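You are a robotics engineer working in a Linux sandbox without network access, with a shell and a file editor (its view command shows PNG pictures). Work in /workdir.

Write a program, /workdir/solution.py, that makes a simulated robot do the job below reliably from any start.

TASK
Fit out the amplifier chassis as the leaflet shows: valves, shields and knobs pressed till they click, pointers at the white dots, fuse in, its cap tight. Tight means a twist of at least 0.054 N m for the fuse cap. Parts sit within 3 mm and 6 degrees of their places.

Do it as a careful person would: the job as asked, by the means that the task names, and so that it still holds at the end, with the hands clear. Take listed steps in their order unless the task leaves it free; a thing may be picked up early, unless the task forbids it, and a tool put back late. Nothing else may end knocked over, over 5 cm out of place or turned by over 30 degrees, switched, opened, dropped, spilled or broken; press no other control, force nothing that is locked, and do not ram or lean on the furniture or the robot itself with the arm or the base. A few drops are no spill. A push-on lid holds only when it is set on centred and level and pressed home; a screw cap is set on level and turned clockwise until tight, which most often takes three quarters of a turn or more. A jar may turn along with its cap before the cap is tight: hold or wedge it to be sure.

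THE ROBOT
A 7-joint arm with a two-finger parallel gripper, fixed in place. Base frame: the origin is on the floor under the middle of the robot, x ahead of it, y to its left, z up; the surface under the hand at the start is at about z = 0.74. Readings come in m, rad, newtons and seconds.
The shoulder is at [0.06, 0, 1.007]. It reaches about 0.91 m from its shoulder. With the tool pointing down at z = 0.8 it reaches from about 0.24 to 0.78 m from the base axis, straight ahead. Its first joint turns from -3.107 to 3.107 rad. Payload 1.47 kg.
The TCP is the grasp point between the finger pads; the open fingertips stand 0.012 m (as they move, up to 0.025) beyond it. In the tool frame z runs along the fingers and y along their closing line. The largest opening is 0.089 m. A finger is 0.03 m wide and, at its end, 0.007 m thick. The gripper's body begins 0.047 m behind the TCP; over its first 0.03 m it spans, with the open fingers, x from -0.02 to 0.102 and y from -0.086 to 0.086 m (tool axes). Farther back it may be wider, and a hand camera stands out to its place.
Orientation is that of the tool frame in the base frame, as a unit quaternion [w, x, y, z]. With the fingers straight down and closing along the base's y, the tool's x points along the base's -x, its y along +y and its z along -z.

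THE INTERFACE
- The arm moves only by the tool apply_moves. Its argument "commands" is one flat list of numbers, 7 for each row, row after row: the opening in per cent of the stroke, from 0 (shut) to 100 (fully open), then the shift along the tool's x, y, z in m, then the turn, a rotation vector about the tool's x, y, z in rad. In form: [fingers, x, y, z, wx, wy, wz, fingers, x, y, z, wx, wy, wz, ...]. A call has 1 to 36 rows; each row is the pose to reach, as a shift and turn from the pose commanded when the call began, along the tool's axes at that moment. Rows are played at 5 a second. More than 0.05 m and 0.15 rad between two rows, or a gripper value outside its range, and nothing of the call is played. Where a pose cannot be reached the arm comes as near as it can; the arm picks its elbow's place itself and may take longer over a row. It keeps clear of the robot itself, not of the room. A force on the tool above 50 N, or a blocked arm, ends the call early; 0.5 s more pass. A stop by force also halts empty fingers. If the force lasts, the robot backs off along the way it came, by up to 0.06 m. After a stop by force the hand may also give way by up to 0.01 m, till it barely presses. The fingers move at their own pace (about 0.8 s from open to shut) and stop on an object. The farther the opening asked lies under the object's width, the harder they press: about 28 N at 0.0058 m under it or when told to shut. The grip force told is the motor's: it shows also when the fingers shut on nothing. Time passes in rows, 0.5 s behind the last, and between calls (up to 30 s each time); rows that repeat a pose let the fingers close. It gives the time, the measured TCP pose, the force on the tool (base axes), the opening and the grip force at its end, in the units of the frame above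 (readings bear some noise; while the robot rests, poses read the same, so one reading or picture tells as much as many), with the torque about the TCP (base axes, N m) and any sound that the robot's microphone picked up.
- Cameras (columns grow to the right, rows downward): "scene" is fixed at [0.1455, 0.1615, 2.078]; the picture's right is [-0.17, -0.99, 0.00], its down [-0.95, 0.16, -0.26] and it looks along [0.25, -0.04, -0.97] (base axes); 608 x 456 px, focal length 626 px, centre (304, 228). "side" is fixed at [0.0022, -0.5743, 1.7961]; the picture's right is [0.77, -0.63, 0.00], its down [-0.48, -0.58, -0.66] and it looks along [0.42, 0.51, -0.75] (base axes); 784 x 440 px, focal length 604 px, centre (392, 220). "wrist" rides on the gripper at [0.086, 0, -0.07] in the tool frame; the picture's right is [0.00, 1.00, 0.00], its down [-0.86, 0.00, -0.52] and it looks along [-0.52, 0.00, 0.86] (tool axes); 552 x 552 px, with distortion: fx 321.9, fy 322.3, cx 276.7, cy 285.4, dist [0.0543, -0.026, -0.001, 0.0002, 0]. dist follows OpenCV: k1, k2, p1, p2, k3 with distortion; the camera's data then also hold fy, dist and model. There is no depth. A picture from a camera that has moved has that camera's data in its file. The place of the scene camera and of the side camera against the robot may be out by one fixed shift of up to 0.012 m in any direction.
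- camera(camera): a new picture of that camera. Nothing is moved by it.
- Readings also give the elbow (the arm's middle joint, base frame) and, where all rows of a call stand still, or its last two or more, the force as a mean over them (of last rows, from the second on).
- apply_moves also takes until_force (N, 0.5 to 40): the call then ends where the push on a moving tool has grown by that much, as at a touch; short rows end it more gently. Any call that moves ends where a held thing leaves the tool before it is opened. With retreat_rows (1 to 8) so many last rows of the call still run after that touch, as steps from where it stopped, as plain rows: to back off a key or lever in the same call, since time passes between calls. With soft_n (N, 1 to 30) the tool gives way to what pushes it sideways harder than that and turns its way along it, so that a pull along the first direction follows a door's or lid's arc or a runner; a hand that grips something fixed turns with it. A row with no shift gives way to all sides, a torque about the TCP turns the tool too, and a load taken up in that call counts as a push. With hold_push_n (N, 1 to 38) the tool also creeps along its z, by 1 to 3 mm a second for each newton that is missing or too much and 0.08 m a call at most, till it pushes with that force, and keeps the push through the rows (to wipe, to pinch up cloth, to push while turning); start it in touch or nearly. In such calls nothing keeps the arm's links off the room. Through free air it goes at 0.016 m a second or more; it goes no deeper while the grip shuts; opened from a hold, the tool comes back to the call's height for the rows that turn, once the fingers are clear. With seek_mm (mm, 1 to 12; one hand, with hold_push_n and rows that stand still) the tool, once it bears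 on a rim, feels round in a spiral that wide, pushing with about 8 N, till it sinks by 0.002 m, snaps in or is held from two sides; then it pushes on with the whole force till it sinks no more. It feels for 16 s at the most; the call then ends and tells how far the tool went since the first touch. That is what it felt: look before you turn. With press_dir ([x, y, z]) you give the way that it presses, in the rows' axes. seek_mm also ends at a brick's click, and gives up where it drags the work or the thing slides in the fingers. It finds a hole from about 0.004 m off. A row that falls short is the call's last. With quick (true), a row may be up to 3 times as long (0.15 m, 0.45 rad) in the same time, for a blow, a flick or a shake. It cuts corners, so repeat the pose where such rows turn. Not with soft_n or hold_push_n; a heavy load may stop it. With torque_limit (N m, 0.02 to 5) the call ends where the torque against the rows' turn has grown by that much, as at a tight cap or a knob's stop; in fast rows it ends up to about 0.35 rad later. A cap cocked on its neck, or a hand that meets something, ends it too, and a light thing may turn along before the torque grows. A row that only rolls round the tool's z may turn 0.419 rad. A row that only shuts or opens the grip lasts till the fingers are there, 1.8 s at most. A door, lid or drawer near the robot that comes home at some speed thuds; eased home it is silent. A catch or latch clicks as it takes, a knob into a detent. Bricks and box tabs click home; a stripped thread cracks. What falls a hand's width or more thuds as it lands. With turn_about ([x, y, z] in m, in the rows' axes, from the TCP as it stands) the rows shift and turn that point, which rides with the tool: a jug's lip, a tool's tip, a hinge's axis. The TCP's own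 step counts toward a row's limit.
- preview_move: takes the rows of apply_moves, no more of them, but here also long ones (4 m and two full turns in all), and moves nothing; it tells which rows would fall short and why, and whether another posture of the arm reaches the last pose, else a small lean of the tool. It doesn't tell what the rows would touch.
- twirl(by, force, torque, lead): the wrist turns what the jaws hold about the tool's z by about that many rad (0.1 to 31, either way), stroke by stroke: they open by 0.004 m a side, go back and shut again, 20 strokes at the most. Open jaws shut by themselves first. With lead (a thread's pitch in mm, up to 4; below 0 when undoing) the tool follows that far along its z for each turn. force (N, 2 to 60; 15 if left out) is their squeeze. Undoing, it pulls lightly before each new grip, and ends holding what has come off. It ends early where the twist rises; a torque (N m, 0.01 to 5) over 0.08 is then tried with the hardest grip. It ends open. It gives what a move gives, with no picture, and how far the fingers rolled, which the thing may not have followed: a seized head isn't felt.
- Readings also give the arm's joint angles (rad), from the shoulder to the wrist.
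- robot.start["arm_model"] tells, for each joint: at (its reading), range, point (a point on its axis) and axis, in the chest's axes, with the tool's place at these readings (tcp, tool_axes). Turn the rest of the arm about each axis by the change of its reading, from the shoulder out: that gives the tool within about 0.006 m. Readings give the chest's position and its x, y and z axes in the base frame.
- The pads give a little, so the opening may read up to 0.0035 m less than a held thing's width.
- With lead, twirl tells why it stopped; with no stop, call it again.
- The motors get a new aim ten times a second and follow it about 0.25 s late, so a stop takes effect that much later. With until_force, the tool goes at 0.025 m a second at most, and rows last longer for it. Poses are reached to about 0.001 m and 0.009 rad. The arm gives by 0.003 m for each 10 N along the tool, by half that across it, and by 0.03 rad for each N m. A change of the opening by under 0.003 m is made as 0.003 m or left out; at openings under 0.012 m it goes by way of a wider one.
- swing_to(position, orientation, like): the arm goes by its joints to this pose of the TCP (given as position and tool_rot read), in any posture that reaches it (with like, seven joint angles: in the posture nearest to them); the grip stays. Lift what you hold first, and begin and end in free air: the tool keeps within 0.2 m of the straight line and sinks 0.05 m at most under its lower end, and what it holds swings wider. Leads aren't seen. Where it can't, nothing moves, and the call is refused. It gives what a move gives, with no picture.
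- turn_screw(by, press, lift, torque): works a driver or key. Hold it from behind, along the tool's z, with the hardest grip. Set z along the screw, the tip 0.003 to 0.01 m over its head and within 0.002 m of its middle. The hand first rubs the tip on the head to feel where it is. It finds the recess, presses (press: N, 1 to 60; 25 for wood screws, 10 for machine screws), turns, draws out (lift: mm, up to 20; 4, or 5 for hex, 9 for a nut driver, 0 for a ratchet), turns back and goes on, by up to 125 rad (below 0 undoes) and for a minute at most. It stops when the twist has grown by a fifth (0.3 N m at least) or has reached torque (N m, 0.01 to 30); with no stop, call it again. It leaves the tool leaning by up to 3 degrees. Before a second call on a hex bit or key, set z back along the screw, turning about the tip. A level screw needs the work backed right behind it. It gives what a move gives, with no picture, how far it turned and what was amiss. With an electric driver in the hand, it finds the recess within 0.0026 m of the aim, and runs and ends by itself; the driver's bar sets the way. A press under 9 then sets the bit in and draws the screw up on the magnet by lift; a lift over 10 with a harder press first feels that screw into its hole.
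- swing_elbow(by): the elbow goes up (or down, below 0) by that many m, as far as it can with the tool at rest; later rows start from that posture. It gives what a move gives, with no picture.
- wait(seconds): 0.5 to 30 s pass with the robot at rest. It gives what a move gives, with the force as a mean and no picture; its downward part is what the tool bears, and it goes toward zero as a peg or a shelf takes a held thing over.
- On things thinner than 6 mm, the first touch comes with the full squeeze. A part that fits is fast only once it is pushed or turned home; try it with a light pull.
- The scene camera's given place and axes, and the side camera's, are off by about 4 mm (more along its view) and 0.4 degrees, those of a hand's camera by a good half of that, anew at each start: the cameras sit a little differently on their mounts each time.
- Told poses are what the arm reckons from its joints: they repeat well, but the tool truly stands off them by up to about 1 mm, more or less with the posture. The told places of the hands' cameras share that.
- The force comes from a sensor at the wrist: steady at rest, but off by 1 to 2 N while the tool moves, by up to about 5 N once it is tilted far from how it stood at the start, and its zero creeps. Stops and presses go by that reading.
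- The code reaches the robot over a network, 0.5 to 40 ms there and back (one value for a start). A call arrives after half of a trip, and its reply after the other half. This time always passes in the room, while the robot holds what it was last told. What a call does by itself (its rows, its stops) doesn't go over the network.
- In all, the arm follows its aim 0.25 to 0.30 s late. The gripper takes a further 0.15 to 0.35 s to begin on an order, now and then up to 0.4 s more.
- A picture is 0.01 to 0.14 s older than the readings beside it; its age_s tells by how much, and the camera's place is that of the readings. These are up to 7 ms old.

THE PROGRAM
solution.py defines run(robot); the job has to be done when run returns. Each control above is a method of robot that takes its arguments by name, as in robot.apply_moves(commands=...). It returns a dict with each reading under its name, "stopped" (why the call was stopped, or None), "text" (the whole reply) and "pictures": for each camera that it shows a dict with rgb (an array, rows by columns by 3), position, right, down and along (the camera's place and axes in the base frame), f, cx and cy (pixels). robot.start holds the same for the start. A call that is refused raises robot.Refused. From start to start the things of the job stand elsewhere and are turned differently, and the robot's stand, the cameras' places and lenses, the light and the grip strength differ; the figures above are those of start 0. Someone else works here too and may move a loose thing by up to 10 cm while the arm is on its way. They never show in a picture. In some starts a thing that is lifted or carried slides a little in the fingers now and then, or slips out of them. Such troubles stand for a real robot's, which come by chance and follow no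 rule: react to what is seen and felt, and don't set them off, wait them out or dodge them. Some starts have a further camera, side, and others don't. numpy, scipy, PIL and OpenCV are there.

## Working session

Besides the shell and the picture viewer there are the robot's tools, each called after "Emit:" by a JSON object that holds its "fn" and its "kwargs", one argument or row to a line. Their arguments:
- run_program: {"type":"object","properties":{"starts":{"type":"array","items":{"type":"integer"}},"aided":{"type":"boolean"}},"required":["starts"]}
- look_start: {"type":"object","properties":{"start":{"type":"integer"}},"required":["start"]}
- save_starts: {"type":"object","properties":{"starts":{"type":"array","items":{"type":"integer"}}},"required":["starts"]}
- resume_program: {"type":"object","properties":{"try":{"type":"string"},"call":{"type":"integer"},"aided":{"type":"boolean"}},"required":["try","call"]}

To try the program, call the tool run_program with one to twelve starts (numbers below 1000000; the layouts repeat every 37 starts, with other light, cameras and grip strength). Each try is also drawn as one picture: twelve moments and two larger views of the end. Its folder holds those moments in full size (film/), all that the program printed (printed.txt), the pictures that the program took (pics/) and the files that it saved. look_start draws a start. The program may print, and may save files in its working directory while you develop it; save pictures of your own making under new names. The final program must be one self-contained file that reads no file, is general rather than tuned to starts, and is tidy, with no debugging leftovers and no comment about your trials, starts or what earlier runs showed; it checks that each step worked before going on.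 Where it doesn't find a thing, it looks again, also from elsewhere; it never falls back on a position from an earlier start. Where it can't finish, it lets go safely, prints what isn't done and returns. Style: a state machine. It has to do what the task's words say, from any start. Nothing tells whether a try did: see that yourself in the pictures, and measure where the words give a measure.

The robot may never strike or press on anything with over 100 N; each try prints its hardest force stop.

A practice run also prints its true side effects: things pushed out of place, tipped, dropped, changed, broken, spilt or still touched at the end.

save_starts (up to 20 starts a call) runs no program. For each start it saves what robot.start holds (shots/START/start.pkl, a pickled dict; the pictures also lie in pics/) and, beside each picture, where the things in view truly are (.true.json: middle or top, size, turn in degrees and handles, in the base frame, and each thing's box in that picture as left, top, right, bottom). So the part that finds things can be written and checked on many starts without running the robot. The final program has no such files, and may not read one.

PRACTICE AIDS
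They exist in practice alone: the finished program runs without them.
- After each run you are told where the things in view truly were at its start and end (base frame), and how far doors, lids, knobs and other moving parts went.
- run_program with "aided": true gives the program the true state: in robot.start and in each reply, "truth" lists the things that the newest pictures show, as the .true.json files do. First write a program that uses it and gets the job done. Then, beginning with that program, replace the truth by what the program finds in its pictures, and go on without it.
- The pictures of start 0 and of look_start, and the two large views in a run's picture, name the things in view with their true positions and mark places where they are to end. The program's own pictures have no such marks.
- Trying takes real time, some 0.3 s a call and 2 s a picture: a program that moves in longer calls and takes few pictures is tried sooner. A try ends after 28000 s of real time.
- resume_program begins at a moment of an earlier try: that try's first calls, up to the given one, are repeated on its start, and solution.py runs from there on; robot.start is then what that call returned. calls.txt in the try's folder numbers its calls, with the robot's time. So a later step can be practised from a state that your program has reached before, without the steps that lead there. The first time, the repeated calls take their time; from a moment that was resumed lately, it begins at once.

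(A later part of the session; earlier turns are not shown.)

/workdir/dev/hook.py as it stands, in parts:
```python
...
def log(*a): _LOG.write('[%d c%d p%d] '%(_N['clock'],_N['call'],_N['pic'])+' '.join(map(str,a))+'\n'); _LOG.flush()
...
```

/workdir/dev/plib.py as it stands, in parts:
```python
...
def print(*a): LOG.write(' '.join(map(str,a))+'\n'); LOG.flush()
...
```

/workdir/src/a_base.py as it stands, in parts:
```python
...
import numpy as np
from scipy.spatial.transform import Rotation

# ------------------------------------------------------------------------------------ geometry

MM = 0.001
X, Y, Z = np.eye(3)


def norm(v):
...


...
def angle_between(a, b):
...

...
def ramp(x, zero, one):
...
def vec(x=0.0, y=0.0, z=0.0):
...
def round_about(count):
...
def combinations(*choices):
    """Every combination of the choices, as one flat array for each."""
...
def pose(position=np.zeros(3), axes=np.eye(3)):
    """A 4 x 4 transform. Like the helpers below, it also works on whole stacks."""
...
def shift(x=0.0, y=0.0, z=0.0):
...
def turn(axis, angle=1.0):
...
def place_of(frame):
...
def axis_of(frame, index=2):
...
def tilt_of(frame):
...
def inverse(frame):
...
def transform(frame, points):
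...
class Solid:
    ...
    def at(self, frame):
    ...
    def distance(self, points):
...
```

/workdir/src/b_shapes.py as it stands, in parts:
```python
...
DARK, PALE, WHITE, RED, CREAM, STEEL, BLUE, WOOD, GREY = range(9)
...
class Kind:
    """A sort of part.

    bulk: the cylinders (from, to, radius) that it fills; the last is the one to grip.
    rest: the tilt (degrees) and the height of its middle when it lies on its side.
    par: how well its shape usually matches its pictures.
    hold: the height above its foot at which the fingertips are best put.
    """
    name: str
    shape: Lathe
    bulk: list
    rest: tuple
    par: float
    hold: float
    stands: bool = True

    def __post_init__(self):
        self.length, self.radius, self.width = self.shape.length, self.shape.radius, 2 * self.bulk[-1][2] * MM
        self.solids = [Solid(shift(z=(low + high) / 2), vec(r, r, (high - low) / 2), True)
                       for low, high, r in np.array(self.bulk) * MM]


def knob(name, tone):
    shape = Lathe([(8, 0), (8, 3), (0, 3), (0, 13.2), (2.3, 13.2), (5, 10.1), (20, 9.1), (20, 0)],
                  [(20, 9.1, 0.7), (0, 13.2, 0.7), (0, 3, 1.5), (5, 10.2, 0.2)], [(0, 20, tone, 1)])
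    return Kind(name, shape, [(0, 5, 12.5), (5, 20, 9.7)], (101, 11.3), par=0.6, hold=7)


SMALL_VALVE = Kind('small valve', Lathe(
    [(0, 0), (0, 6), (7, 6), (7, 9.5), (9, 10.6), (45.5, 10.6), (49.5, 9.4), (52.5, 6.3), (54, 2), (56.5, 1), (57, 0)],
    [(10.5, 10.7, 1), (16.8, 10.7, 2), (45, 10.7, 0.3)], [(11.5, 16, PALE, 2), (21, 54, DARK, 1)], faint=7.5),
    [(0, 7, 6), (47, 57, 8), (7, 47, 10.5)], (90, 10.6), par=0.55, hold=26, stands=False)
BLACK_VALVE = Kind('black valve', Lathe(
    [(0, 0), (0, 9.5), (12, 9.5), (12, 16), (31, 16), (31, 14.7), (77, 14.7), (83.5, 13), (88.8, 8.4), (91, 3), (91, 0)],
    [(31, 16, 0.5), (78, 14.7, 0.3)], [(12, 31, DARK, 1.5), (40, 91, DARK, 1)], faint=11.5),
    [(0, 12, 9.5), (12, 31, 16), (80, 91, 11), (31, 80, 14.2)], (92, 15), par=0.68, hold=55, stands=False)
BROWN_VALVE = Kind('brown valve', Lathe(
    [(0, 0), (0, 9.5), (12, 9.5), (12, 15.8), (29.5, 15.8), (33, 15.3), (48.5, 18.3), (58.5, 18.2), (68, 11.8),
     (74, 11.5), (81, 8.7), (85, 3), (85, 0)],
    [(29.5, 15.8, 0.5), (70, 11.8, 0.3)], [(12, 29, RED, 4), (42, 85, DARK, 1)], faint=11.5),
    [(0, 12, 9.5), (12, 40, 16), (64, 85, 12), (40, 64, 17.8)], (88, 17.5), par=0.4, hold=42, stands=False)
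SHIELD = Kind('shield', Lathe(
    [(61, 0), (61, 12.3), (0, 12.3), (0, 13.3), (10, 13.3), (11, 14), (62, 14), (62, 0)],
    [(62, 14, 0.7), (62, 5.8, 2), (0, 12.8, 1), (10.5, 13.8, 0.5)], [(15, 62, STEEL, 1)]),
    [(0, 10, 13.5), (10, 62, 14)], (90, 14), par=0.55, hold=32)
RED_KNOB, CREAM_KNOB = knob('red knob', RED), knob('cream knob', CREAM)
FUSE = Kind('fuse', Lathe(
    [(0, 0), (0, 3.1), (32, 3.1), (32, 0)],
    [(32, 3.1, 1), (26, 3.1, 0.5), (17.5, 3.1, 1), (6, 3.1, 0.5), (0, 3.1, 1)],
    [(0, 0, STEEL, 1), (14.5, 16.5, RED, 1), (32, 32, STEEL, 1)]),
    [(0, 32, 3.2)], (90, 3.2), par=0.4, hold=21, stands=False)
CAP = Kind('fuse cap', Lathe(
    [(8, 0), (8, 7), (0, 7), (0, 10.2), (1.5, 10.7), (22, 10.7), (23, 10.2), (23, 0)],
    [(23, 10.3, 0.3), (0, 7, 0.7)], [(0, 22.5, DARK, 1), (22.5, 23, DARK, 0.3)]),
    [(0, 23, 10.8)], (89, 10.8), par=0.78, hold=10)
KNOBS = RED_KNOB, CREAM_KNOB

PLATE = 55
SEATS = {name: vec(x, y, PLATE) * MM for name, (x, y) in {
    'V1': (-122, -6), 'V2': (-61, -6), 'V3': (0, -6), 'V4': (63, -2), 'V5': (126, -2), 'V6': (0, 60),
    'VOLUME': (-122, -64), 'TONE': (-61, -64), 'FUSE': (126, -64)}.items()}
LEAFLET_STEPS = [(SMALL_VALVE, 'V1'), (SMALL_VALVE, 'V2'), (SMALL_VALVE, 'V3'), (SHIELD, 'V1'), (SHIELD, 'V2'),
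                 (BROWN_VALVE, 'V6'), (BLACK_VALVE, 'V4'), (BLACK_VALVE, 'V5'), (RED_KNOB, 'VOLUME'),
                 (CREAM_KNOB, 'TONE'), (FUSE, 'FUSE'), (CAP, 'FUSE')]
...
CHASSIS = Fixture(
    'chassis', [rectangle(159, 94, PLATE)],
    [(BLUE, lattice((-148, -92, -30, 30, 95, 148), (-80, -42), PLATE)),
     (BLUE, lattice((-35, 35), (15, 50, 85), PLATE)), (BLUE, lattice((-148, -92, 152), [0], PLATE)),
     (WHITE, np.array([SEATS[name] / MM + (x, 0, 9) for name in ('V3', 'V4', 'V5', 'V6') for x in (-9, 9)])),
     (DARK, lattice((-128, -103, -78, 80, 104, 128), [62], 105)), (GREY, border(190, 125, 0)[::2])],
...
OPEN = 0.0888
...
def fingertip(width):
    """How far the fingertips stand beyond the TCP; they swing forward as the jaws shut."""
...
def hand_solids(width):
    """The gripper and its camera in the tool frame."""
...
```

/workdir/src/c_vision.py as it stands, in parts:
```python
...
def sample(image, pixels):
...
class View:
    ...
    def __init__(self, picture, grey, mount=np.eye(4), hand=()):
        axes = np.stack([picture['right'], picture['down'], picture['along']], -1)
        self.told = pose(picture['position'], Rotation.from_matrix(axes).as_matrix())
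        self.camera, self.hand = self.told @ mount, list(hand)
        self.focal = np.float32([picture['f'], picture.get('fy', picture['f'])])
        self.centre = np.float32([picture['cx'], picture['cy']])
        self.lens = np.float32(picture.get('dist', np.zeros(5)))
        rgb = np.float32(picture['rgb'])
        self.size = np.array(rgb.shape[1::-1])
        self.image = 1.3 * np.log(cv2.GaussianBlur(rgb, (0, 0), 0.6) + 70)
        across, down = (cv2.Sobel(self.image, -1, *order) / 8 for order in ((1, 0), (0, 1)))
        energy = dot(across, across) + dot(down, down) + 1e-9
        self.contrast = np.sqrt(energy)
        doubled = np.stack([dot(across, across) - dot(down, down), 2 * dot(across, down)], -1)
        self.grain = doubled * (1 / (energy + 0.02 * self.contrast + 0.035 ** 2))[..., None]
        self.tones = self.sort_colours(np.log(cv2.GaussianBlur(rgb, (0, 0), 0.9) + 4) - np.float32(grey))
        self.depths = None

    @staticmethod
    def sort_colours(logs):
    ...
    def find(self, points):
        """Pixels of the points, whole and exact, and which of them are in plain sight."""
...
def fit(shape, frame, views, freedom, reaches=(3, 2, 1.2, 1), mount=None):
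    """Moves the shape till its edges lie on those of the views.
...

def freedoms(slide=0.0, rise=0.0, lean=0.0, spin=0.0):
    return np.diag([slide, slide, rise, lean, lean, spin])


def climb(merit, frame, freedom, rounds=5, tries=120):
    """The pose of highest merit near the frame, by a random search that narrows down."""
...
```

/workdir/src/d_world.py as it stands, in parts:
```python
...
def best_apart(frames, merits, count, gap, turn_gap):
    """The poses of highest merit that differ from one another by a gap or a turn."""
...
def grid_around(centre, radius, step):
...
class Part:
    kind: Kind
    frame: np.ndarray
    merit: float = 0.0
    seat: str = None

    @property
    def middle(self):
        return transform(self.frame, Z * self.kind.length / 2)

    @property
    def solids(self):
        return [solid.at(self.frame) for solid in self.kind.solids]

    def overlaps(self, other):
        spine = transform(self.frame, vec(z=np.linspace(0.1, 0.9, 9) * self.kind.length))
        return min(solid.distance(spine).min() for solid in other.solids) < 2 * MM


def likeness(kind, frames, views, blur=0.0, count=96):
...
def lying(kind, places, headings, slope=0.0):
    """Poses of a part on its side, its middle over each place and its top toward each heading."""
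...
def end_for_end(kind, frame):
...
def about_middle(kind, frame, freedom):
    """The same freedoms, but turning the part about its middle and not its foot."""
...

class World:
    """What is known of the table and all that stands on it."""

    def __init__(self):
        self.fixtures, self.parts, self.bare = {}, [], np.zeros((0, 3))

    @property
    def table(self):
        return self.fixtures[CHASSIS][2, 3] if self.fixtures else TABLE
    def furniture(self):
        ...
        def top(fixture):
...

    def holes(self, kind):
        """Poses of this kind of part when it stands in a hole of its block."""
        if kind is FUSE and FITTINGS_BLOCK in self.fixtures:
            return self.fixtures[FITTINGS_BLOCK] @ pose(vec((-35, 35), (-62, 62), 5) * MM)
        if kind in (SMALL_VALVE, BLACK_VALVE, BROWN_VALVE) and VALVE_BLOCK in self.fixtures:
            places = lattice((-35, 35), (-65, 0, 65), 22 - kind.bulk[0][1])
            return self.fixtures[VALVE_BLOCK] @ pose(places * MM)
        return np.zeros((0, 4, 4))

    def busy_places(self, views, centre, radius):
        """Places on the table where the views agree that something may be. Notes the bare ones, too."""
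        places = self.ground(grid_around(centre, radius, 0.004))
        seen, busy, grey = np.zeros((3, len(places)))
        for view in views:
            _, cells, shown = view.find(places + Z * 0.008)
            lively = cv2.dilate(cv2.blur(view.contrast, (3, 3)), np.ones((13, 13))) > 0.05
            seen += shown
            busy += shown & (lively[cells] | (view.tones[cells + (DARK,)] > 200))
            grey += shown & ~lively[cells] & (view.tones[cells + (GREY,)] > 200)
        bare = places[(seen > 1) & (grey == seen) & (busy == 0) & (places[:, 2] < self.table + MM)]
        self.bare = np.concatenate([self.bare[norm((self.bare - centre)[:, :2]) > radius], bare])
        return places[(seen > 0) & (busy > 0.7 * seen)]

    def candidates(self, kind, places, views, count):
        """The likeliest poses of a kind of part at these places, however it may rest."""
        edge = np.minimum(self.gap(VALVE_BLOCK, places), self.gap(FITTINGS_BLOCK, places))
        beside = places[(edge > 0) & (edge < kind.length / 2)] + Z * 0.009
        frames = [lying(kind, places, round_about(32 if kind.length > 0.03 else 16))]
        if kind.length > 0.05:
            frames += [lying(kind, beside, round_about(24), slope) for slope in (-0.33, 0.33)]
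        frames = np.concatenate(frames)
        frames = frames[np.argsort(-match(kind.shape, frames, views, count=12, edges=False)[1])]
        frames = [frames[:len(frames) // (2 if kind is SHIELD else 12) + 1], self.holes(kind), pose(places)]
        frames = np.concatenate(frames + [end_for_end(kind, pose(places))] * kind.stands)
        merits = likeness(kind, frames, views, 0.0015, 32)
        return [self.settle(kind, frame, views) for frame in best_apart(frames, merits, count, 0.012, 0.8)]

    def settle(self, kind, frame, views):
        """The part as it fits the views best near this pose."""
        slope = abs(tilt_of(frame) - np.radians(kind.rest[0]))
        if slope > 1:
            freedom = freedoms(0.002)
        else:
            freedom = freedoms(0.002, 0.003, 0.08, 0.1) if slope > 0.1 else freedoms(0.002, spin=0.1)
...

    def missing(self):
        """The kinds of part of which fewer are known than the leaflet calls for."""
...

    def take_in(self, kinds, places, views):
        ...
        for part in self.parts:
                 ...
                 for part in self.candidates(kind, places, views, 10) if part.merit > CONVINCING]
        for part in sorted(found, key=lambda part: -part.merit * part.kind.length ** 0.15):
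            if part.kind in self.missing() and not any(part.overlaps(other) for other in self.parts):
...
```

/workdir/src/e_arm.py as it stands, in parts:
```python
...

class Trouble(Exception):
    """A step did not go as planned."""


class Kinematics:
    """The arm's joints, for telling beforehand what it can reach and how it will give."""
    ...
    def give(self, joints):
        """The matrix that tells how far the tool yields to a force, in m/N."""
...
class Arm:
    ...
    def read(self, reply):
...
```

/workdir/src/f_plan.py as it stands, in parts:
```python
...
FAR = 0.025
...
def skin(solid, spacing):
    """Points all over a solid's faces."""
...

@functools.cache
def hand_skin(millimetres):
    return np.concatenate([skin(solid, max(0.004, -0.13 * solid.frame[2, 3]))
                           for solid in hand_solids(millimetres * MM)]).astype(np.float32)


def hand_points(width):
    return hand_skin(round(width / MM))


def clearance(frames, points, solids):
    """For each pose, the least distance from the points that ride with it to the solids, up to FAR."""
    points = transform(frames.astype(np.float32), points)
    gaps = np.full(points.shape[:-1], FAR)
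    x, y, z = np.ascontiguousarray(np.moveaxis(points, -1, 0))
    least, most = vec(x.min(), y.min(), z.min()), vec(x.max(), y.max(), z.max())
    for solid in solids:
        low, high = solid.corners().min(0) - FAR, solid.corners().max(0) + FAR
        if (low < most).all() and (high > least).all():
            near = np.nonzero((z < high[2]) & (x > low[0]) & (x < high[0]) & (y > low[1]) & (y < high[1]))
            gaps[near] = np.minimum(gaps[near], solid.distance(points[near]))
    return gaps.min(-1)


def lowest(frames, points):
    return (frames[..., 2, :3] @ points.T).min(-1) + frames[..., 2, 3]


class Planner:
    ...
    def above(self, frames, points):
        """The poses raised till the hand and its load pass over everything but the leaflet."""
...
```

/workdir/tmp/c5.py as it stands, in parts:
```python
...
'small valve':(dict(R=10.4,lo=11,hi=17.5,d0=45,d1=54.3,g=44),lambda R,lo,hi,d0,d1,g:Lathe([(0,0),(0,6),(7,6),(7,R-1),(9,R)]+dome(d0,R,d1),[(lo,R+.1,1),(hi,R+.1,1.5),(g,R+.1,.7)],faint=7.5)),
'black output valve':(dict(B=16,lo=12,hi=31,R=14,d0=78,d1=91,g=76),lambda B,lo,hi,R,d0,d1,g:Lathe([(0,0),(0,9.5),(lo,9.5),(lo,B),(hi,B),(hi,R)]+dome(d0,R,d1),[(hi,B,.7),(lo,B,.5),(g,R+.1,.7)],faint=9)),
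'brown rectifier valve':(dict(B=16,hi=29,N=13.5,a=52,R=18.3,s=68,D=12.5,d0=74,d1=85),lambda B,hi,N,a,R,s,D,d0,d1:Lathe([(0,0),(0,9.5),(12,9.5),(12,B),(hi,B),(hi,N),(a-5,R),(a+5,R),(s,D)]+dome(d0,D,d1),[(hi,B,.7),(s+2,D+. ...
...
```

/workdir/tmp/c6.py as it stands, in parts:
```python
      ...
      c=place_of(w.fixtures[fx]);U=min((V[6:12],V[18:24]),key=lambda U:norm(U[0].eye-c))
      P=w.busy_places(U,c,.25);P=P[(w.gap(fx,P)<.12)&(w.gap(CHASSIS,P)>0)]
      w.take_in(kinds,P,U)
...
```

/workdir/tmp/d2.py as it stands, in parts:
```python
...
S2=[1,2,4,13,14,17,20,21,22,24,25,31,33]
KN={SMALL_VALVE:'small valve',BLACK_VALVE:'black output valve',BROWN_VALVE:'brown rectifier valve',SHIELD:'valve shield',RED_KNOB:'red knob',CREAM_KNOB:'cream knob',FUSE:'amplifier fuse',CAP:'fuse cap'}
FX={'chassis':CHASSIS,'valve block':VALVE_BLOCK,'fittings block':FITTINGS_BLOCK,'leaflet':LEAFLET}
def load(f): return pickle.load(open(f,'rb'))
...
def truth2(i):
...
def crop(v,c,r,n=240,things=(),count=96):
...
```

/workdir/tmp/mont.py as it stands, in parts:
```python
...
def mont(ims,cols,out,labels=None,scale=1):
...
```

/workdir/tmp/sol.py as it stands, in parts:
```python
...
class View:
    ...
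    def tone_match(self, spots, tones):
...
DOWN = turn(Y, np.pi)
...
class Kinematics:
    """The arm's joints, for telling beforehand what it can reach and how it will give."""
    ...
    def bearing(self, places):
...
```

```bash
cd /workdir && python - <<'E'
s=open('src/b_shapes.py').read()
s=s.replace('''[(61, 0), (61, 12.3), (0, 12.3), (0, 13.3), (10, 13.3), (11, 14), (62, 14), (62, 0)],
    [(62, 14, 0.7), (62, 5.8, 2), (0, 12.8, 1), (10.5, 13.8, 0.5)], [(15, 62, STEEL, 1)]),
    [(0, 10, 13.5), (10, 62, 14)], (90, 14), par=0.55, hold=32)''','''[(0, 0), (0, 13.3), (10, 13.3), (11, 14), (62, 14), (62, 0)],
    [(62, 14, 0.7), (62, 5.8, 2), (0, 12.8, 1), (10.5, 13.8, 0.5)], [(15, 61.9, STEEL, 1)]),
    [(0, 10, 13.5), (10, 62, 14)], (90, 14), par=0.62, hold=32, mouth=(62, 5.8))''')
s=s.replace("par=0.6, hold=7)","par=0.6, hold=7)").replace("par=0.78, hold=10)","par=0.78, hold=10, mouth=(0, 7))")
s=s.replace('''    hold: the height above its foot at which the fingertips are best put.
''','''    hold: the height above its foot at which the fingertips are best put.
    mouth: (height, radius) of the dark opening by which alone its ends can be told apart.
''').replace('''    stands: bool = True
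''','''    stands: bool = True
    mouth: tuple = None
''').replace('''        self.length, self.radius, self.width = self.shape.length, self.shape.radius, 2 * self.bulk[-1][2] * MM
''','''        self.length, self.radius = self.shape.length, self.shape.radius
''')
open('src/b_shapes.py','w').write(s)

s=open('src/c_vision.py').read()
s=s.replace('''        self.depths = None

''','''        self.green, self.depths = np.log(rgb[..., 1] + 10), None

''')
s=s.replace('''def freedoms(slide''','''def brightness(points, facing, views):
    """The log brightness at these points of a flat face, in each view that shows it; NaN where hidden."""
    found = [view.find(points) + (view,) for view in views
             if angle_between(view.eye - points.reshape(-1, 3)[0], facing) < 1.25]
    return [np.where(seen, sample(view.green, pixels), np.nan) for pixels, _, seen, view in found if seen.mean() > 0.5]


def mouth_contrast(kind, frame, views):
    """How much darker a part is inside the rim of its opening than outside, over what chance would give."""
    height, radius = kind.mouth
    around, radii = round_about(36), radius + np.array([[-1.7], [1.7]])
    rings = transform(frame, vec(radii * np.cos(around), radii * np.sin(around), height) * MM)
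    steps = [light[1] - light[0] for light in brightness(rings, axis_of(frame) * (1 if height else -1), views)]
    return max([np.nanmedian(step) - 0.15 for step in steps], default=0.0)


def pointing(kind, frame, views):
    """A knob's pose turned about its axis till its y runs along the pointer line on its top."""
    angles, asides = combinations(round_about(360), (-0.4, -0.2, 0, 0.2, 0.4))
    line = vec(*np.meshgrid((-1.9, -0.5, 0.5, 1.9), np.linspace(1, 8, 8)), 0) * MM
    tops = frame @ turn(Z, angles) @ shift(asides * MM, 0, kind.length)
    lights = brightness(transform(tops[:, None], line), axis_of(frame), views)
    stripes = sum(np.nan_to_num(light @ (-1, 1, 1, -1)).mean(1) for light in lights) * (1 if kind is RED_KNOB else -1)
    if np.max(stripes) < 0.3:
        raise Trouble(f'the pointer of the {kind.name} was not seen')
    return frame @ turn(Z, angles[np.argmax(stripes * (1 - 0.3 * asides ** 2))])


def freedoms(slide''')
open('src/c_vision.py','w').write(s)

s=open('src/e_arm.py').read()
s=s.replace('''class Trouble(Exception):
    """A step did not go as planned."""


''','')
open('src/e_arm.py','w').write(s)
s=open('src/a_base.py').read()
s=s.replace('''Rotation

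# ----''','''Rotation


class Trouble(Exception):
    """A step did not go as planned."""


# ----''')
open('src/a_base.py','w').write(s)

s=open('src/d_world.py').read()
a=s.index("        seen, busy, grey = ");b=s.index("    def candidates")
s=s[:a]+'''        seen, busy, grey = np.zeros((3, 2, len(places)))
        for view in views:
            _, cells, shown = view.find(places + vec(z=[[0.008], [SHIELD.length]]))
            lively = cv2.dilate(cv2.blur(view.contrast, (3, 3)), np.ones((13, 13))) > 0.05
            seen += shown
            busy += shown & (lively[cells] | (view.tones[cells + (DARK,)] > 200))
            grey += shown & (view.tones[cells + (GREY,)] > 200)
        bare = places[(grey[0] > 0.7 * seen[0]) & (places[:, 2] < self.table + MM)]
        self.bare = np.concatenate([self.bare[norm((self.bare - centre)[:, :2]) > radius], bare])
        return places[((seen > 0) & (busy > np.array([[0.7], [0.9]]) * seen)).any(0)]

'''+s[b:]
a=s.index("    def settle");b=s.index("    def missing")
s=s[:a]+s[b:]
s=s.replace("self.settle(","settle(")
s=s.replace('''class World:''','''def leeway(kind, frame):
    """The ways in which the pose of a resting part may be off: upright, flat on its side, or leaning."""
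    slope = abs(tilt_of(frame) - np.radians(kind.rest[0]))
    if slope > 1:
        return freedoms(0.002)
    return about_middle(kind, frame, freedoms(0.002, 0.003, 0.08, 0.1) if slope > 0.1 else freedoms(0.002, spin=0.1))


def settle(kind, frame, views):
    """The part as it fits the views best near this pose."""
    freedom = leeway(kind, frame)
    frame = climb(lambda frames: likeness(kind, frames, views, count=48), frame, freedom, 4, 60)
    frame = fit(kind.shape, frame, views, freedom / 2, (1.2, 1))[0]
    return Part(kind, frame, likeness(kind, frame[None], views)[0])


class World:''')
open('src/d_world.py','w').write(s)
E
./build.sh dev/hook.py dev/q1.py; cd tmp; sed -i 's/^        if 50<t.*$/        if p.kind.mouth: s+="<%.2f %.2f>"%tuple(mouth_contrast(p.kind,f,U) for f in (p.frame,end_for_end(p.kind,p.frame)))/' c6.py
export OMP_NUM_THREADS=1; python c6.py 1 2 4 13 14 17 > o1 & python c6.py 20 21 22 24 25 31 33 > o2; wait; cat o1 o2
```

```text
1  ble118 ble112 bre99 sme102 sme97 sme94 reb114 crb111 fue93 fup92<0.00 -0.12> shd67<1.96 0.00> shd65<1.98 0.00> [] 14s
2  ble109 bre91 sme94 ble87 sme91 sme88 crb105 reb103 fup98<0.00 0.04> shd76<0.00 -0.26> shd74<0.59 0.00> fue80 [] 10s
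4  ble116 bre103 sme105 sme105 sme101 ble78 shd99<0.00 -0.20> fup111<0.00 -0.13> fue103 reb107 crb104 shd75<1.78 0.00> [] 9s
13  ble117 bre108 sme111 sme103 sme103 ble87 reb107 fup103<0.00 -0.14> shd80<2.13 0.00> crb95 fue86 shd68<1.94 0.00> [] 14s
14  ble113 ble113 bre102 sme92 sme90 sme88 fup110<1.43 0.00> shd94<0.05 -0.22> reb101 crb97 fue74 shd63<1.43 0.00> [] 15s
17  ble116 bre106 sme104 sme100 ble91 sme95 shd111<0.00 -0.15> reb109 fup99<0.00 -0.05> fue94 crb97 shd69<1.93 0.00> [] 16s
20  ble118 bre104 sme105 sme101 sme95 ble80 reb110 fue99 crb104 fup102<0.00 -0.08> shd87<0.00 -0.10> shd70<1.75 0.00> [] 14s
21  ble116 ble115 bre106 sme106 sme100 sme92 crb130 reb107 shd84<0.29 -0.19> fue89 fup91<0.00 -0.13> shd64<1.80 0.00> [] 9s
22  ble112 bre104 ble99 sme102 sme91 sme90 shd92<0.18 0.00> reb105 fue95 crb99 fup94<0.00 -0.10> shd67<1.75 0.00> [] 9s
24  ble113 bre107 sme106 sme97 sme95 ble84 shd97<0.22 -0.19> reb105 fup97<0.00 -0.01> crb99 fue75!! shd64<1.59 0.00> [] 16s
25  ble115 sme118 bre110 sme107 ble95 sme93 fup108<0.00 -0.03> crb108 reb107 fue96 shd74<2.01 0.00> shd68<1.76 0.00> [] 16s
31  ble114 ble110 bre102 sme87 sme87 sme83 shd99<0.34 -0.07> fup101<0.00 0.17> reb101 crb97 shd79<0.00 -0.19> fue81 [] 16s
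33  ble114 sme99 bre91 sme94 sme89 ble76 shd89(t106/73)<0.00 0.78> fup102(t0/180)<0.00 1.59> reb104 crb101 fue90 shd75<1.79 0.00> [] 15s
```

```bash
cd /workdir && python - <<'E'
s=open('src/b_shapes.py').read().replace("par=0.62, hold=32","par=0.55, hold=32");open('src/b_shapes.py','w').write(s)
s=open('src/c_vision.py').read().replace("    return max([np.nanmedian(step) - 0.15 for step in steps], default=0.0)","    return np.nanmedian(steps) - 0.15 if steps else 0.0");open('src/c_vision.py','w').write(s)
s=open('src/d_world.py').read()
s=s.replace(" + 1], self.holes(kind), pose(places)]"," + 1], pose(places)]")
s=s.replace('''        return [settle(kind, frame, views) for frame in best_apart(frames, merits, count, 0.012, 0.8)]''','''        frames = best_apart(frames, merits, count, 0.012, 0.8) + list(self.holes(kind))
        return [settle(kind, frame, views) for frame in frames]''')
s=s.replace("key=lambda part: -part.merit * part.kind.length ** 0.15)","key=lambda part: -(part.merit + 0.15 * part.upright) * part.kind.length ** 0.15)")
s=s.replace('''    @property
    def solids(self):
        return [solid.at(self.frame) for solid in self.kind.solids]
''','''    @property
    def upright(self):
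        return tilt_of(self.frame) < 0.2

    @property
    def solids(self):
        return [solid.at(self.frame) for solid in self.kind.solids]
''')
open('src/d_world.py','w').write(s)

s=open('src/f_plan.py').read()
a=s.index("def clearance");b=s.index("def lowest")
s=s[:a]+'''@functools.cache
def part_points(kind):
    return np.concatenate([skin(solid, 0.004) for solid in kind.solids]).astype(np.float32)


def gaps(frames, points, solids, far=FAR):
    """For each solid and each pose, the least distance to the points that ride with the pose, up to far."""
    points = transform(frames.astype(np.float32), points.astype(np.float32))
    least = np.full((len(solids) + 1, len(frames)), far)
    x, y, z = np.ascontiguousarray(np.moveaxis(points, -1, 0))
    lows, highs = (np.stack([extreme(column, 1) for column in (x, y, z)], -1) for extreme in (np.min, np.max))
    for row, solid in zip(least, solids):
        low, high = solid.corners().min(0) - far, solid.corners().max(0) + far
        if ((low < highs) & (high > lows)).all(1).any():
            near = np.nonzero((z < high[2]) & (x > low[0]) & (x < high[0]) & (y > low[1]) & (y < high[1]))
            np.minimum.at(row, near[0], solid.distance(points[near]))
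    return least


def clearance(frames, points, solids):
    return gaps(frames, points, solids).min(0)


'''+s[b:]
open('src/f_plan.py','w').write(s)
E
git status >/dev/null 2>&1 || (git init -q . && printf 'runs\nshots\ntmp/*.png\ntmp/*.pkl\nstart0\n' > .gitignore)
git mv -k src/g_eyes.py src/h_eyes.py 2>/dev/null; [ -f src/g_eyes.py ] && mv src/g_eyes.py src/h_eyes.py
cat > src/g_grip.py <<'E'
# ------------------------------------------------------------------------------------ gripping

SPINS = turn(Z, round_about(36))


@dataclass
class Grip:
    """A way to hold a part. frame: the part's pose in the tool frame. gape: the opening to come and go with."""
    frame: np.ndarray
    width: float
    gape: float
    cost: float

    @property
    def slant(self):
        return angle_between(axis_of(self.frame), -Z)


def side_grips(kind, low, high, radius):
    """Grips across one cylinder of a part, from any slant; a corner of each pad bites past its axis."""
    tip = fingertip(2 * radius)
    slant, side, bite, height = combinations(
        np.radians([0, 15, 30, 38, 45, 60, 75, 90, 105, 120, 135, 180]), (-1, 1),
        np.array([2.5, 7, 8.5, 11, 15.5, 22]) * MM, np.linspace(0, kind.length + 0.014, 18))
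    frames = turn(Y, np.pi - side * slant)
    deeper = vec(side * np.cos(slant), 0, np.sin(slant))
    corner = vec(15.5 * MM * np.sign(deeper[:, 0]), 0, tip)
    frames[:, :3, 3] = corner - deeper * bite[:, None] - axis_of(frames) * height[:, None]
    heights = np.linspace(low, high, 60)
    spine = transform(frames, vec(z=heights))
    held = (abs(spine[..., 0]) < 15 * MM) & (abs(spine[..., 2] - tip + 19.5 * MM) < 18.5 * MM)
    contact, wanted = held.mean(1) * (high - low), min(0.02, 0.85 * (high - low))
    cost = (0.5 * slant + 4 * ramp(contact, wanted, 0) + abs(heights[held.argmax(1)] / MM - kind.hold) / 25
            + 2 * ramp(bite / MM, 10, 0) + abs(bite / MM - 15.5) / 20)
    usable = np.flatnonzero(contact > min(0.4 * wanted, 7 * MM))
    points = np.concatenate([part_points(kind) + Z * margin for margin in (-1.5 * MM, 1.5 * MM)])
    usable = usable[clearance(frames[usable], points, hand_solids(2 * radius)) > -0.2 * MM]
    return [Grip(frames[k], 2 * radius, 2 * kind.radius + 6 * MM, cost[k]) for k in usable]


@functools.cache
def grips_for(kind):
    """All grips worth trying, the best first: across the part, across a knob's skirt, or end to end."""
    grips = [grip for cylinder in kind.bulk[0 if kind in KNOBS else -1:]
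             for grip in side_grips(kind, *np.array(cylinder) * MM)]
    if kind.length < OPEN - 0.012:
        aside, bite, side = combinations(np.arange(-12, 13, 4), (2.5, 5, 8), (-1, 1))
        frames = (shift(aside * MM, 0, fingertip(kind.length) - bite * MM) @ turn(X, side * np.pi / 2)
                  @ shift(z=-kind.length / 2))
        grips += [Grip(frame, kind.length, kind.length + 8 * MM, cost)
                  for frame, cost in zip(frames, 5.5 + abs(aside) / 12 - bite / 4)]
    return sorted(grips, key=lambda grip: grip.cost)


def levelled(frame):
    """A lying part's pose, turned about its axis till its y is level."""
    return frame @ turn(Z, np.arctan2(frame[2, 1], frame[2, 0])) if abs(frame[2, 2]) < 0.9 else frame


@dataclass
class Goal:
    """Poses at which a part may be let go, with their costs, and the grips that will do for them."""
    frames: np.ndarray
    costs: np.ndarray
    slant: float = np.pi
    keyed: bool = False
    final: bool = False


@dataclass
class Transfer:
    """How a part is taken from where it is to a goal: the grip and the tool's poses at both ends."""
    grip: Grip
    pick: np.ndarray
    put: np.ndarray
    final: bool
    cost: float


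class GripPlanner(Planner):
    """Finds the grip that takes a part to its seat, or else one step nearer to standing upright."""

    def strain(self, frames, widths, solids, slope=0.45):
        """The cost of each tool pose, from how near the hand comes to things and the arm to its limits."""
        cost = np.full(len(frames), np.inf)
        corners = np.concatenate([solid.corners() for width in widths for solid in hand_solids(width)])
        floor = lowest(frames, corners) - self.world.table
        alive = np.flatnonzero((frames[:, 2, 2] < -0.42) & (abs(frames[:, 2, 1]) < slope) & (floor > 0.5 * MM))
        for points, far in ((corners, MM), (np.concatenate([hand_points(widths[-1]), corners]), 0.012)):
            room = np.vstack([gaps(frames[alive], points, solids, far), floor[alive]])
            alive, room = alive[room.min(0) > 0.5 * MM], room[:, room.min(0) > 0.5 * MM]
        if len(alive):
            ease = np.minimum(self.ease(frames[alive]), self.ease(self.above(frames[alive], corners - Z * 0.0)))
            risk = (8 * np.exp(-room / (1.5 * MM)) + ramp(room, 0.012, 0)).sum(0)
            cost[alive] = np.where(ease > 0.1, risk + 2 * (1 - ease) + 4 * abs(frames[alive, 2, 1]), np.inf)
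        return cost

    def tool_costs(self, frames, grips, solids, slope):
        """Tool poses and their costs, by grip, by pose of the part, and by spin about its axis."""
        tools = frames[:, None] @ SPINS @ inverse(np.array([grip.frame for grip in grips]))[:, None, None]
        costs = self.strain(tools.reshape(-1, 4, 4), (grips[0].width, grips[0].gape), solids, slope)
        return tools, costs.reshape(tools.shape[:3])

    def transfer(self, part, goals):
        """The cheapest transfer of the part to one of the goals."""
        solids, best = self.world.solids(part), Transfer(None, None, None, False, np.inf)
        for goal in goals:
            queue = [grip for grip in grips_for(part.kind) if grip.slant < goal.slant + 0.01]
            while queue and queue[0].cost + goal.costs.min() < best.cost:
                grips = [grip for grip in queue[:24] if grip.width == queue[0].width]
                queue = [grip for grip in queue[:24] if grip.width != queue[0].width] + queue[24:]
                picks, pick_costs = self.tool_costs(levelled(part.frame)[None], grips, solids, 0.45)
                for grip, pick, pick_cost in zip(grips, picks[:, 0], pick_costs[:, 0]):
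                    if grip.cost + pick_cost.min() + goal.costs.min() < best.cost - 0.05:
                        puts, costs = (column[0] for column in self.tool_costs(goal.frames, [grip], solids, 0.21))
                        costs += grip.cost + goal.costs[:, None] + (pick_cost if goal.keyed else pick_cost.min())
                        where, spin = np.unravel_index(costs.argmin(), costs.shape)
                        if costs.min() < best.cost:
                            best = Transfer(grip, pick[spin if goal.keyed else pick_cost.argmin()], puts[where, spin],
                                            goal.final, costs.min())
        if best.grip is None:
            raise Trouble(f'no way to grip the {part.kind.name}')
        return best

    def free_spot(self, without=None):
        """A bare place on the table, as a frame along whose x the hand can lean both ways."""
        world, solids = self.world, self.world.solids(without)
        places = world.bare[::23]
        reach = norm((places - self.kinematics.shoulder)[:, :2])
        room = np.min([solid.distance(places) for solid in solids], 0)
        around = cKDTree(world.bare).query_ball_point(places, 0.06, return_length=True) / (np.pi * 15 ** 2)
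        places = places[(reach > 0.26) & (reach < 0.58) & (room > 0.05) & (around > 0.85)]
        if not len(places):
            raise Trouble('no free place on the table')
        spots = (pose(places) @ turn(Z, self.kinematics.bearing(places) + np.pi / 2))[::len(places) // 150 + 1]
        tools = turn(Y, np.radians([60, -35])) @ DOWN @ shift(z=-0.055)
        tools = spots[:, None, None] @ turn(Z, [0, np.pi])[:, None] @ tools
        costs = np.minimum(self.strain(tools.reshape(-1, 4, 4), [0.07], solids), 9).reshape(len(spots), -1).sum(1)
        room = np.min([solid.distance(place_of(spots)) for solid in solids], 0)
        return spots[np.argmin(costs + 3 * ramp(room, 0.12, 0.05))]

    def resting_goals(self, part):
        """Standing or lying at a free spot, as far as that leaves the part easier to take than it is."""
        kind, spot = part.kind, self.free_spot(part)
        drops = np.array([1, 3, 5])
        stand = Goal(shift(z=drops * MM) @ spot, 2 + 0.3 * drops, np.radians(60))
        laid = lying(kind, vec(z=drops[:2] * MM), np.array([0, np.pi]))
        lie = Goal(spot @ laid, 6 + 0.3 * drops[:2].repeat(2))
        return [stand] * kind.stands + [lie]


E
sed -i 's/^from scipy.spatial.transform import Rotation/from scipy.spatial import cKDTree\nfrom scipy.spatial.transform import Rotation/' src/a_base.py
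./build.sh dev/hook.py dev/q1.py; cd tmp; cat > c8.py <<'E'
# builds light worlds for planner tests
from c3 import *
out={}
for i in S2:
    w,V=world(i);w.busy_places(V,place_of(w.fixtures[CHASSIS]),.55)
    out[i]=({f.name:x for f,x in w.fixtures.items()},w.bare,load(f'det{i}.pkl'))
    im=np.zeros((300,300,3),np.uint8);px=lambda p:np.int32((p[...,:2]+[.4,.9])*166)
    q=px(w.bare);q=q[(q>=0).all(1)&(q<300).all(1)];im[q[:,0],q[:,1]]=120
    for s in w.furniture(): cv2.polylines(im,[cv2.convexHull(px(s.corners())[:,::-1].copy())],True,(0,255,0))
    pl=GripPlanner(Kinematics(load(f'../shots/{i}/start.pkl')),w);w.parts=[Part([k for k in KN if KN[k]==n][0],f) for n,f in out[i][2]]
    t=time.time();sp=pl.free_spot();print(i,place_of(sp),time.time()-t);cv2.circle(im,tuple(px(place_of(sp))[::-1].tolist()),4,(0,0,255),-1);cv2.circle(im,tuple(px(pl.kinematics.shoulder)[::-1].tolist()),4,(255,0,0),-1)
    globals().setdefault('ims',[]).append(im)
pickle.dump(out,open('worlds.pkl','wb'));mont(ims,5,'a.png',S2)
E
rm -f a.png; OMP_NUM_THREADS=1 python c8.py
```

```text
1 [ 0.59 -0.04  0.74] 0.20917487144470215
2 [ 0.53 -0.33  0.74] 0.3474462032318115
4 [ 0.62 -0.03  0.74] 0.21089768409729004
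13 [ 0.51 -0.    0.74] 0.15036916732788086
14 [0.64 0.   0.74] 0.07533597946166992
17 [0.35 0.49 0.74] 0.22284889221191406
20 [0.57 0.02 0.74] 0.13649702072143555
21 [ 0.59 -0.01  0.74] 0.13190960884094238
22 [0.63 0.03 0.74] 0.11231231689453125
24 [ 0.55 -0.05  0.74] 0.19258737564086914
25 [0.49 0.01 0.74] 0.22876310348510742
31 [0.61 0.11 0.74] 0.20432138442993164
33 [0.61 0.15 0.74] 0.08731746673583984bash: git: command not found
```

View /workdir/tmp/a.png

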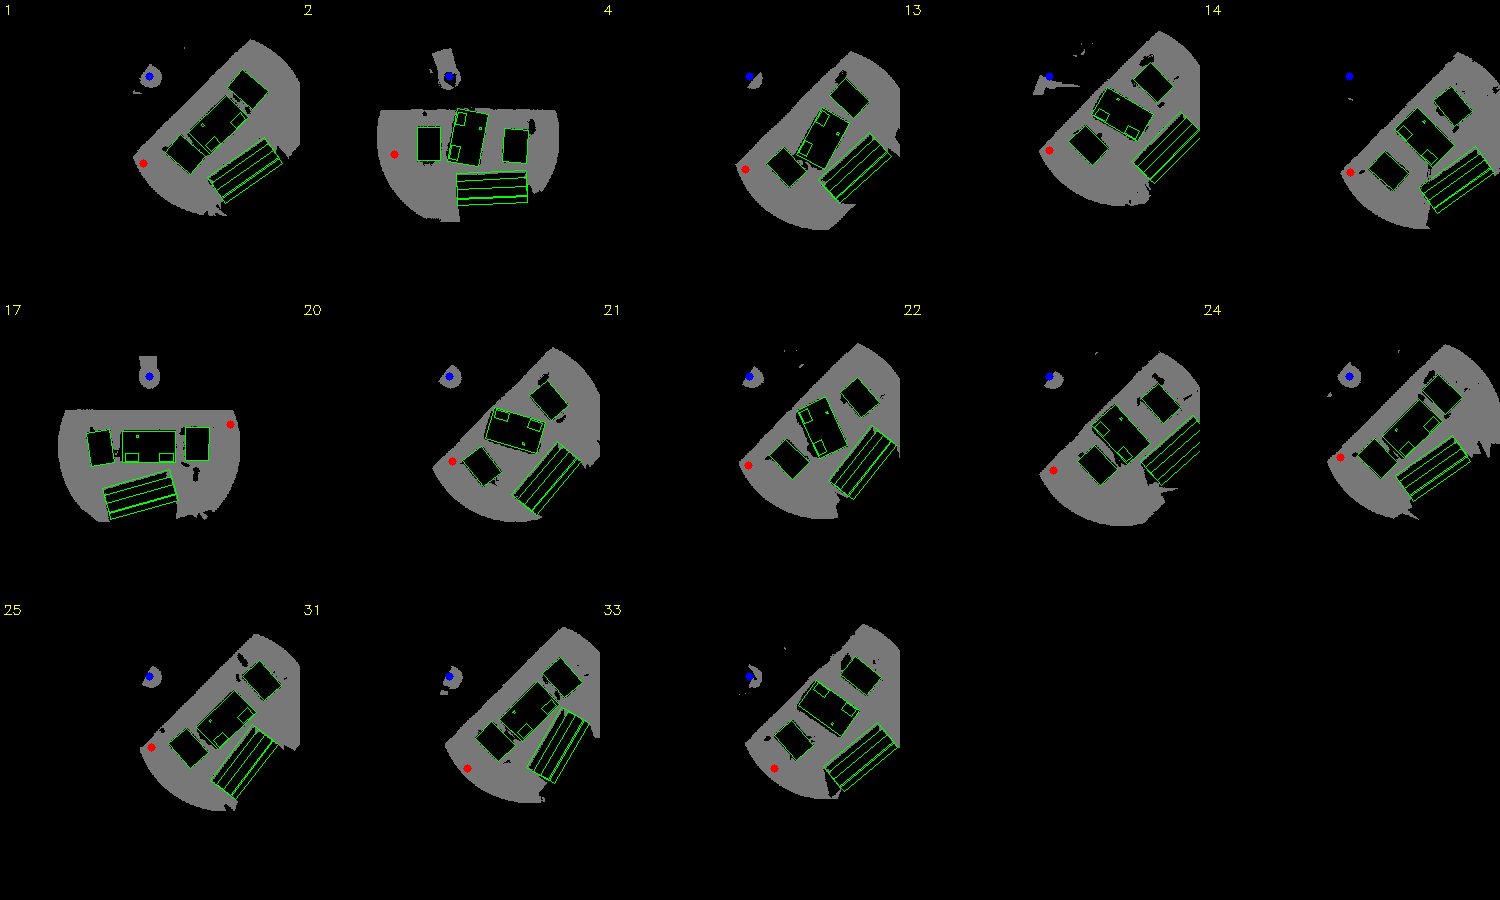

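```bash
cd /workdir && rm -f .gitignore; python - <<'E'
s=open('src/d_world.py').read()
a=s.index("    def busy_places");b=s.index("    def candidates")
s=s[:a]+'''    def map_table(self, views, centre):
        """Notes the places, a centimetre apart, where the views show the table's bare top."""
        places = grid_around(vec(*centre[:2], self.table), 0.75, 0.01)
        grey, seen = np.sum([view.tone_match(places, GREY) for view in views], 0)
        self.bare = places[grey > 0.6 * seen]

    def busy_places(self, places, views):
        """Those of the places where the views agree that something may lie or stand."""
        seen, busy = np.zeros((2, 2, len(places)))
        for view in views:
            _, cells, shown = view.find(places + vec(z=[[0.008], [SHIELD.length]]))
            lively = cv2.dilate(cv2.blur(view.contrast, (3, 3)), np.ones((13, 13))) > 0.05
            seen += shown
            busy += shown & (lively[cells] | (view.tones[cells + (DARK,)] > 200))
        return places[(busy > np.array([[0.7], [0.9]]) * seen).any(0)]

'''+s[b:]
s=s.replace('''    def holes(self, kind):''','''    def seat(self, name, height=0.0):
        """The frame so many millimetres over the plate at a seat."""
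        return self.fixtures[CHASSIS] @ pose(SEATS[name] + Z * height * MM)

    def holes(self, kind):''')
open('src/d_world.py','w').write(s)
s=open('src/b_shapes.py').read()
s=s.replace('''PLATE = 55
''','''# Heights of a part's foot over the plate: clear of its seat, surely entered, lowest while held, and home.
Descent = collections.namedtuple('Descent', 'clear entered lowest home slant')
DESCENTS = {SMALL_VALVE: Descent(13, 11.5, 4, 1, 60), BROWN_VALVE: Descent(17, 15.5, 8, 1, 60),
            BLACK_VALVE: Descent(17, 15.5, 8, 1, 60), SHIELD: Descent(63, 5.5, 2, 0, 15),
            RED_KNOB: Descent(18, 10, 4, 2, 0), CREAM_KNOB: Descent(18, 10, 4, 2, 0),
            FUSE: Descent(14, 4, -3, -10, 45), CAP: Descent(26, 8, 4, 3, 0)}

PLATE = 55
''').replace("lowest while held, and home.\n","lowest while held, and home.\n# slant: the degrees by which the hand may lean as it sets the part in.\n")
open('src/b_shapes.py','w').write(s)
s=open('src/g_grip.py').read()
a=s.index("    def free_spot");b=s.index("    def resting_goals")
s=s[:a]+'''    def free_spot(self, without=None):
        """A bare place on the table, as a frame along whose x the hand can lean both ways."""
        bare, solids = self.world.bare, self.world.solids(without)
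        places = bare[abs(norm((bare - self.kinematics.shoulder)[:, :2]) - 0.43) < 0.17]
        around = cKDTree(bare).query_ball_point(places, 0.11, return_length=True) / (np.pi * 11 ** 2)
        room = np.min([solid.distance(places) for solid in solids], 0)
        costs = 20 * (1 - around) + 3 * ramp(room, 0.12, 0.05) + 3 * norm(places - place_of(self.world.fixtures[CHASSIS]))
        best = np.argsort(costs)[:600:4]
        if not len(best):
            raise Trouble('no free place on the table')
        spots = pose(places[best]) @ turn(Z, self.kinematics.bearing(places[best]) + np.pi / 2)
        tools = turn(Z, [0, np.pi])[:, None] @ turn(Y, np.radians([60, -35])) @ DOWN @ shift(z=-0.055)
        strains = self.strain((spots[:, None, None] @ tools).reshape(-1, 4, 4), [0.07], solids)
        return spots[np.argmin(costs[best] + np.minimum(strains, 9).reshape(len(spots), -1).sum(1))]

    def goals(self, part, seat):
        descent = DESCENTS[part.kind]
        return [Goal(self.world.seat(seat, descent.lowest)[None], np.zeros(1), np.radians(descent.slant),
                     keyed=part.kind in KNOBS, final=True)] + self.resting_goals(part)

'''+s[b:]
s=s.replace("corners - Z * 0.0","corners")
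open('src/g_grip.py','w').write(s)
E
./build.sh dev/hook.py dev/q1.py; cd tmp; sed -i 's/w.busy_places(V,place_of(w.fixtures\[CHASSIS\]),.55)/w.map_table(V,vec(.06,0,0))/' c8.py; sed -i 's/P=w.busy_places(U,c,.25)/P=w.busy_places(w.ground(grid_around(c,.25,.004)),U)/' c6.py
export OMP_NUM_THREADS=1; python c6.py 24 33 | cut -c1-200; python c8.py | tr '\n' ' '; cat > c9.py <<'E'
from d2 import *
W=load('worlds.pkl')
for i in map(int,sys.argv[1:]):
    F,bare,D=W[i];w=World();w.fixtures={FX[n]:f for n,f in F.items()};w.bare=bare
    w.parts=[Part([k for k in KN if KN[k]==n][0],f) for n,f in D]
    pl=GripPlanner(Kinematics(load(f'../shots/{i}/start.pkl')),w);s=f'\n{i}:';t0=time.time()
    for kind,seat in LEAFLET_STEPS:
        p=min((p for p in w.parts if p.kind is kind and not p.seat),key=lambda p:p.upright);f0=p.frame
        for f in [f0]+[end_for_end(kind,f0)]*(kind is CAP or (kind is SHIELD and not p.upright)):
            p.frame=f;r=''
            for n in range(4):
                try: t=pl.transfer(p,pl.goals(p,seat))
                except Trouble as e: r+=' NONE';break
                p.frame=t.put@t.grip.frame
                r+=f" {'seat' if t.final else 'stand' if p.upright else 'lie'}{'E' if t.grip.width==kind.length else ''}({np.degrees(np.pi-tilt_of(t.pick)):.0f},{np.degrees(t.grip.slant):.0f},c{t.cost:.1f})"
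                if t.final: break
                p.frame[2,3]+=w.table-p.frame[2,3] if p.upright else w.table+kind.rest[1]*MM-p.middle[2]
            if n or 'NONE' in r or t.cost>2.5: s+=f" | {kind.name[:5]}{kind.name[-1]} t{np.degrees(tilt_of(f)):.0f}"+r
        p.frame=w.seat(seat,DESCENTS[kind].home);p.seat=seat
    print(s,'%.0fs'%(time.time()-t0),end='',flush=True)
E
timeout 500 python c9.py 1 2 4 > o1 & timeout 500 python c9.py 21 24 25 > o2; wait; cat o1 o2
```

```text
24  ble113 bre107 sme97 sme106 sme95 ble84 shd109<0.19 -0.19> reb105 fue94 fup97<0.00 -0.15> crb99 shd73<1.21 0.00> [] 22s
33  ble114 sme99 bre91 sme94 sme89 ble76 fup102(t0/180)<0.00 1.04> reb104 shd100(t106/73)<0.00 0.53> shd84<1.38 0.00> crb101 fue90 [] 9s
1 [ 0.65 -0.01  0.74] 0.17592716217041016 2 [ 0.54 -0.36  0.74] 0.12338113784790039 4 [ 0.65 -0.04  0.74] 0.1362462043762207 13 [0.65 0.1  0.74] 0.12447738647460938 14 [0.65 0.   0.74] 0.11191248893737793 17 [0.39 0.5  0.74] 0.16652822494506836 20 [-0.31 -0.46  0.74] 0.1754450798034668 21 [ 0.66 -0.01  0.74] 0.1563410758972168 22 [0.64 0.06 0.74] 0.13778162002563477 24 [ 0.65 -0.07  0.74] 0.1921396255493164 25 [0.65 0.04 0.74] 0.14674997329711914 31 [0.65 0.09 0.74] 0.1542654037475586 33 [0.65 0.1  0.74] 0.13171863555908203 
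1: | smalle t90 NONE | smalle t90 lieE(0,90,c16.4) seat(60,30,c4.6) | creamb t101 lie(34,135,c16.4) lie(41,60,c9.5) lie(41,60,c9.5) lie(41,60,c9.5) | fuse p t0 seat(0,0,c3.0) | fuse p t180 lie(45,135,c18.3) stand(59,30,c9.4) seat(0,0,c1.9) 29s
2: | shield t90 stand(30,60,c8.7) seat(0,0,c1.1) | shield t90 stand(30,60,c8.4) seat(0,0,c1.1) | shield t73 stand(36,38,c4.4) seat(0,0,c1.1) | shield t107 lie(2,105,c8.7) stand(60,30,c5.0) seat(0,0,c1.1) | blacke t92 seat(32,60,c2.9) | fuse p t89 stand(29,60,c10.3) seat(0,0,c1.9) | fuse p t91 stand(31,60,c11.1) seat(0,0,c1.9) 33s
4: | shield t90 lie(10,90,c14.3) stand(60,30,c5.1) seat(0,0,c1.1) | shield t90 lieE(20,90,c15.0) stand(60,30,c5.1) seat(0,0,c1.1) | blacke t92 seat(33,60,c9.8) | fuse p t180 lie(45,135,c17.6) stand(59,30,c9.4) seat(0,0,c1.9) 36s
21: | smalle t90 lieE(0,90,c14.8) seat(60,30,c4.5) | shield t90 stand(30,60,c9.1) seat(0,0,c1.1) | shield t90 lie(15,75,c9.1) stand(60,30,c5.0) seat(0,0,c1.1) | creamb t180 NONE | fuse p t0 seat(0,0,c2.9) | fuse p t180 lie(45,135,c17.7) stand(59,30,c9.3) seat(0,0,c1.9) 29s
24: | smalle t90 lie(10,90,c16.9) seat(60,30,c4.5) | smalle t90 lieE(0,90,c13.6) seat(60,30,c4.5) | shield t90 lieE(10,90,c14.9) stand(60,30,c5.1) seat(0,0,c1.1) | shield t90 lieE(10,90,c14.9) stand(60,30,c5.1) seat(0,0,c1.1) | blacke t92 NONE | fuse p t180 lie(45,135,c17.6) stand(59,30,c9.5) seat(0,0,c1.9) 29s
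25: | smalle t90 seat(45,45,c6.5) | blacke t92 seat(47,45,c2.7) | creamb t101 NONE | fuse p t89 stand(29,60,c10.5) seat(0,0,c1.9) | fuse p t91 lie(1,90,c10.8) stand(59,30,c9.4) seat(0,0,c1.9) 29s
```

```bash
cd /workdir/tmp; cat > c7.py <<'E'
from c3 import *
ims=[];L=[]
for i,n in ((1,'small valve'),(1,'cream knob'),(21,'cream knob'),(24,'black output valve'),(25,'cream knob'),(21,'small valve'),(24,'small valve')):
    T=truth2(i);w,V=world(i);kind=[k for k in KN if KN[k]==n][0]
    for m,f in load(f'det{i}.pkl'):
      if m==n and tilt_of(f)>1:
        c=Part(kind,f).middle
        v=min((v for v in V[6:] if v.find(c[None]+Z*.01)[2][0]),key=lambda v:angle_between(v.eye-c,Z)+.5*angle_between(c-v.eye,axis_of(v.camera)))
        ims.append(crop(v,c,.075,300,[(kind.shape,f)],40));L.append(i)
mont(ims,5,'a.png',L)
E
rm -f a.png; python c7.py
```

```text
(no output)
```

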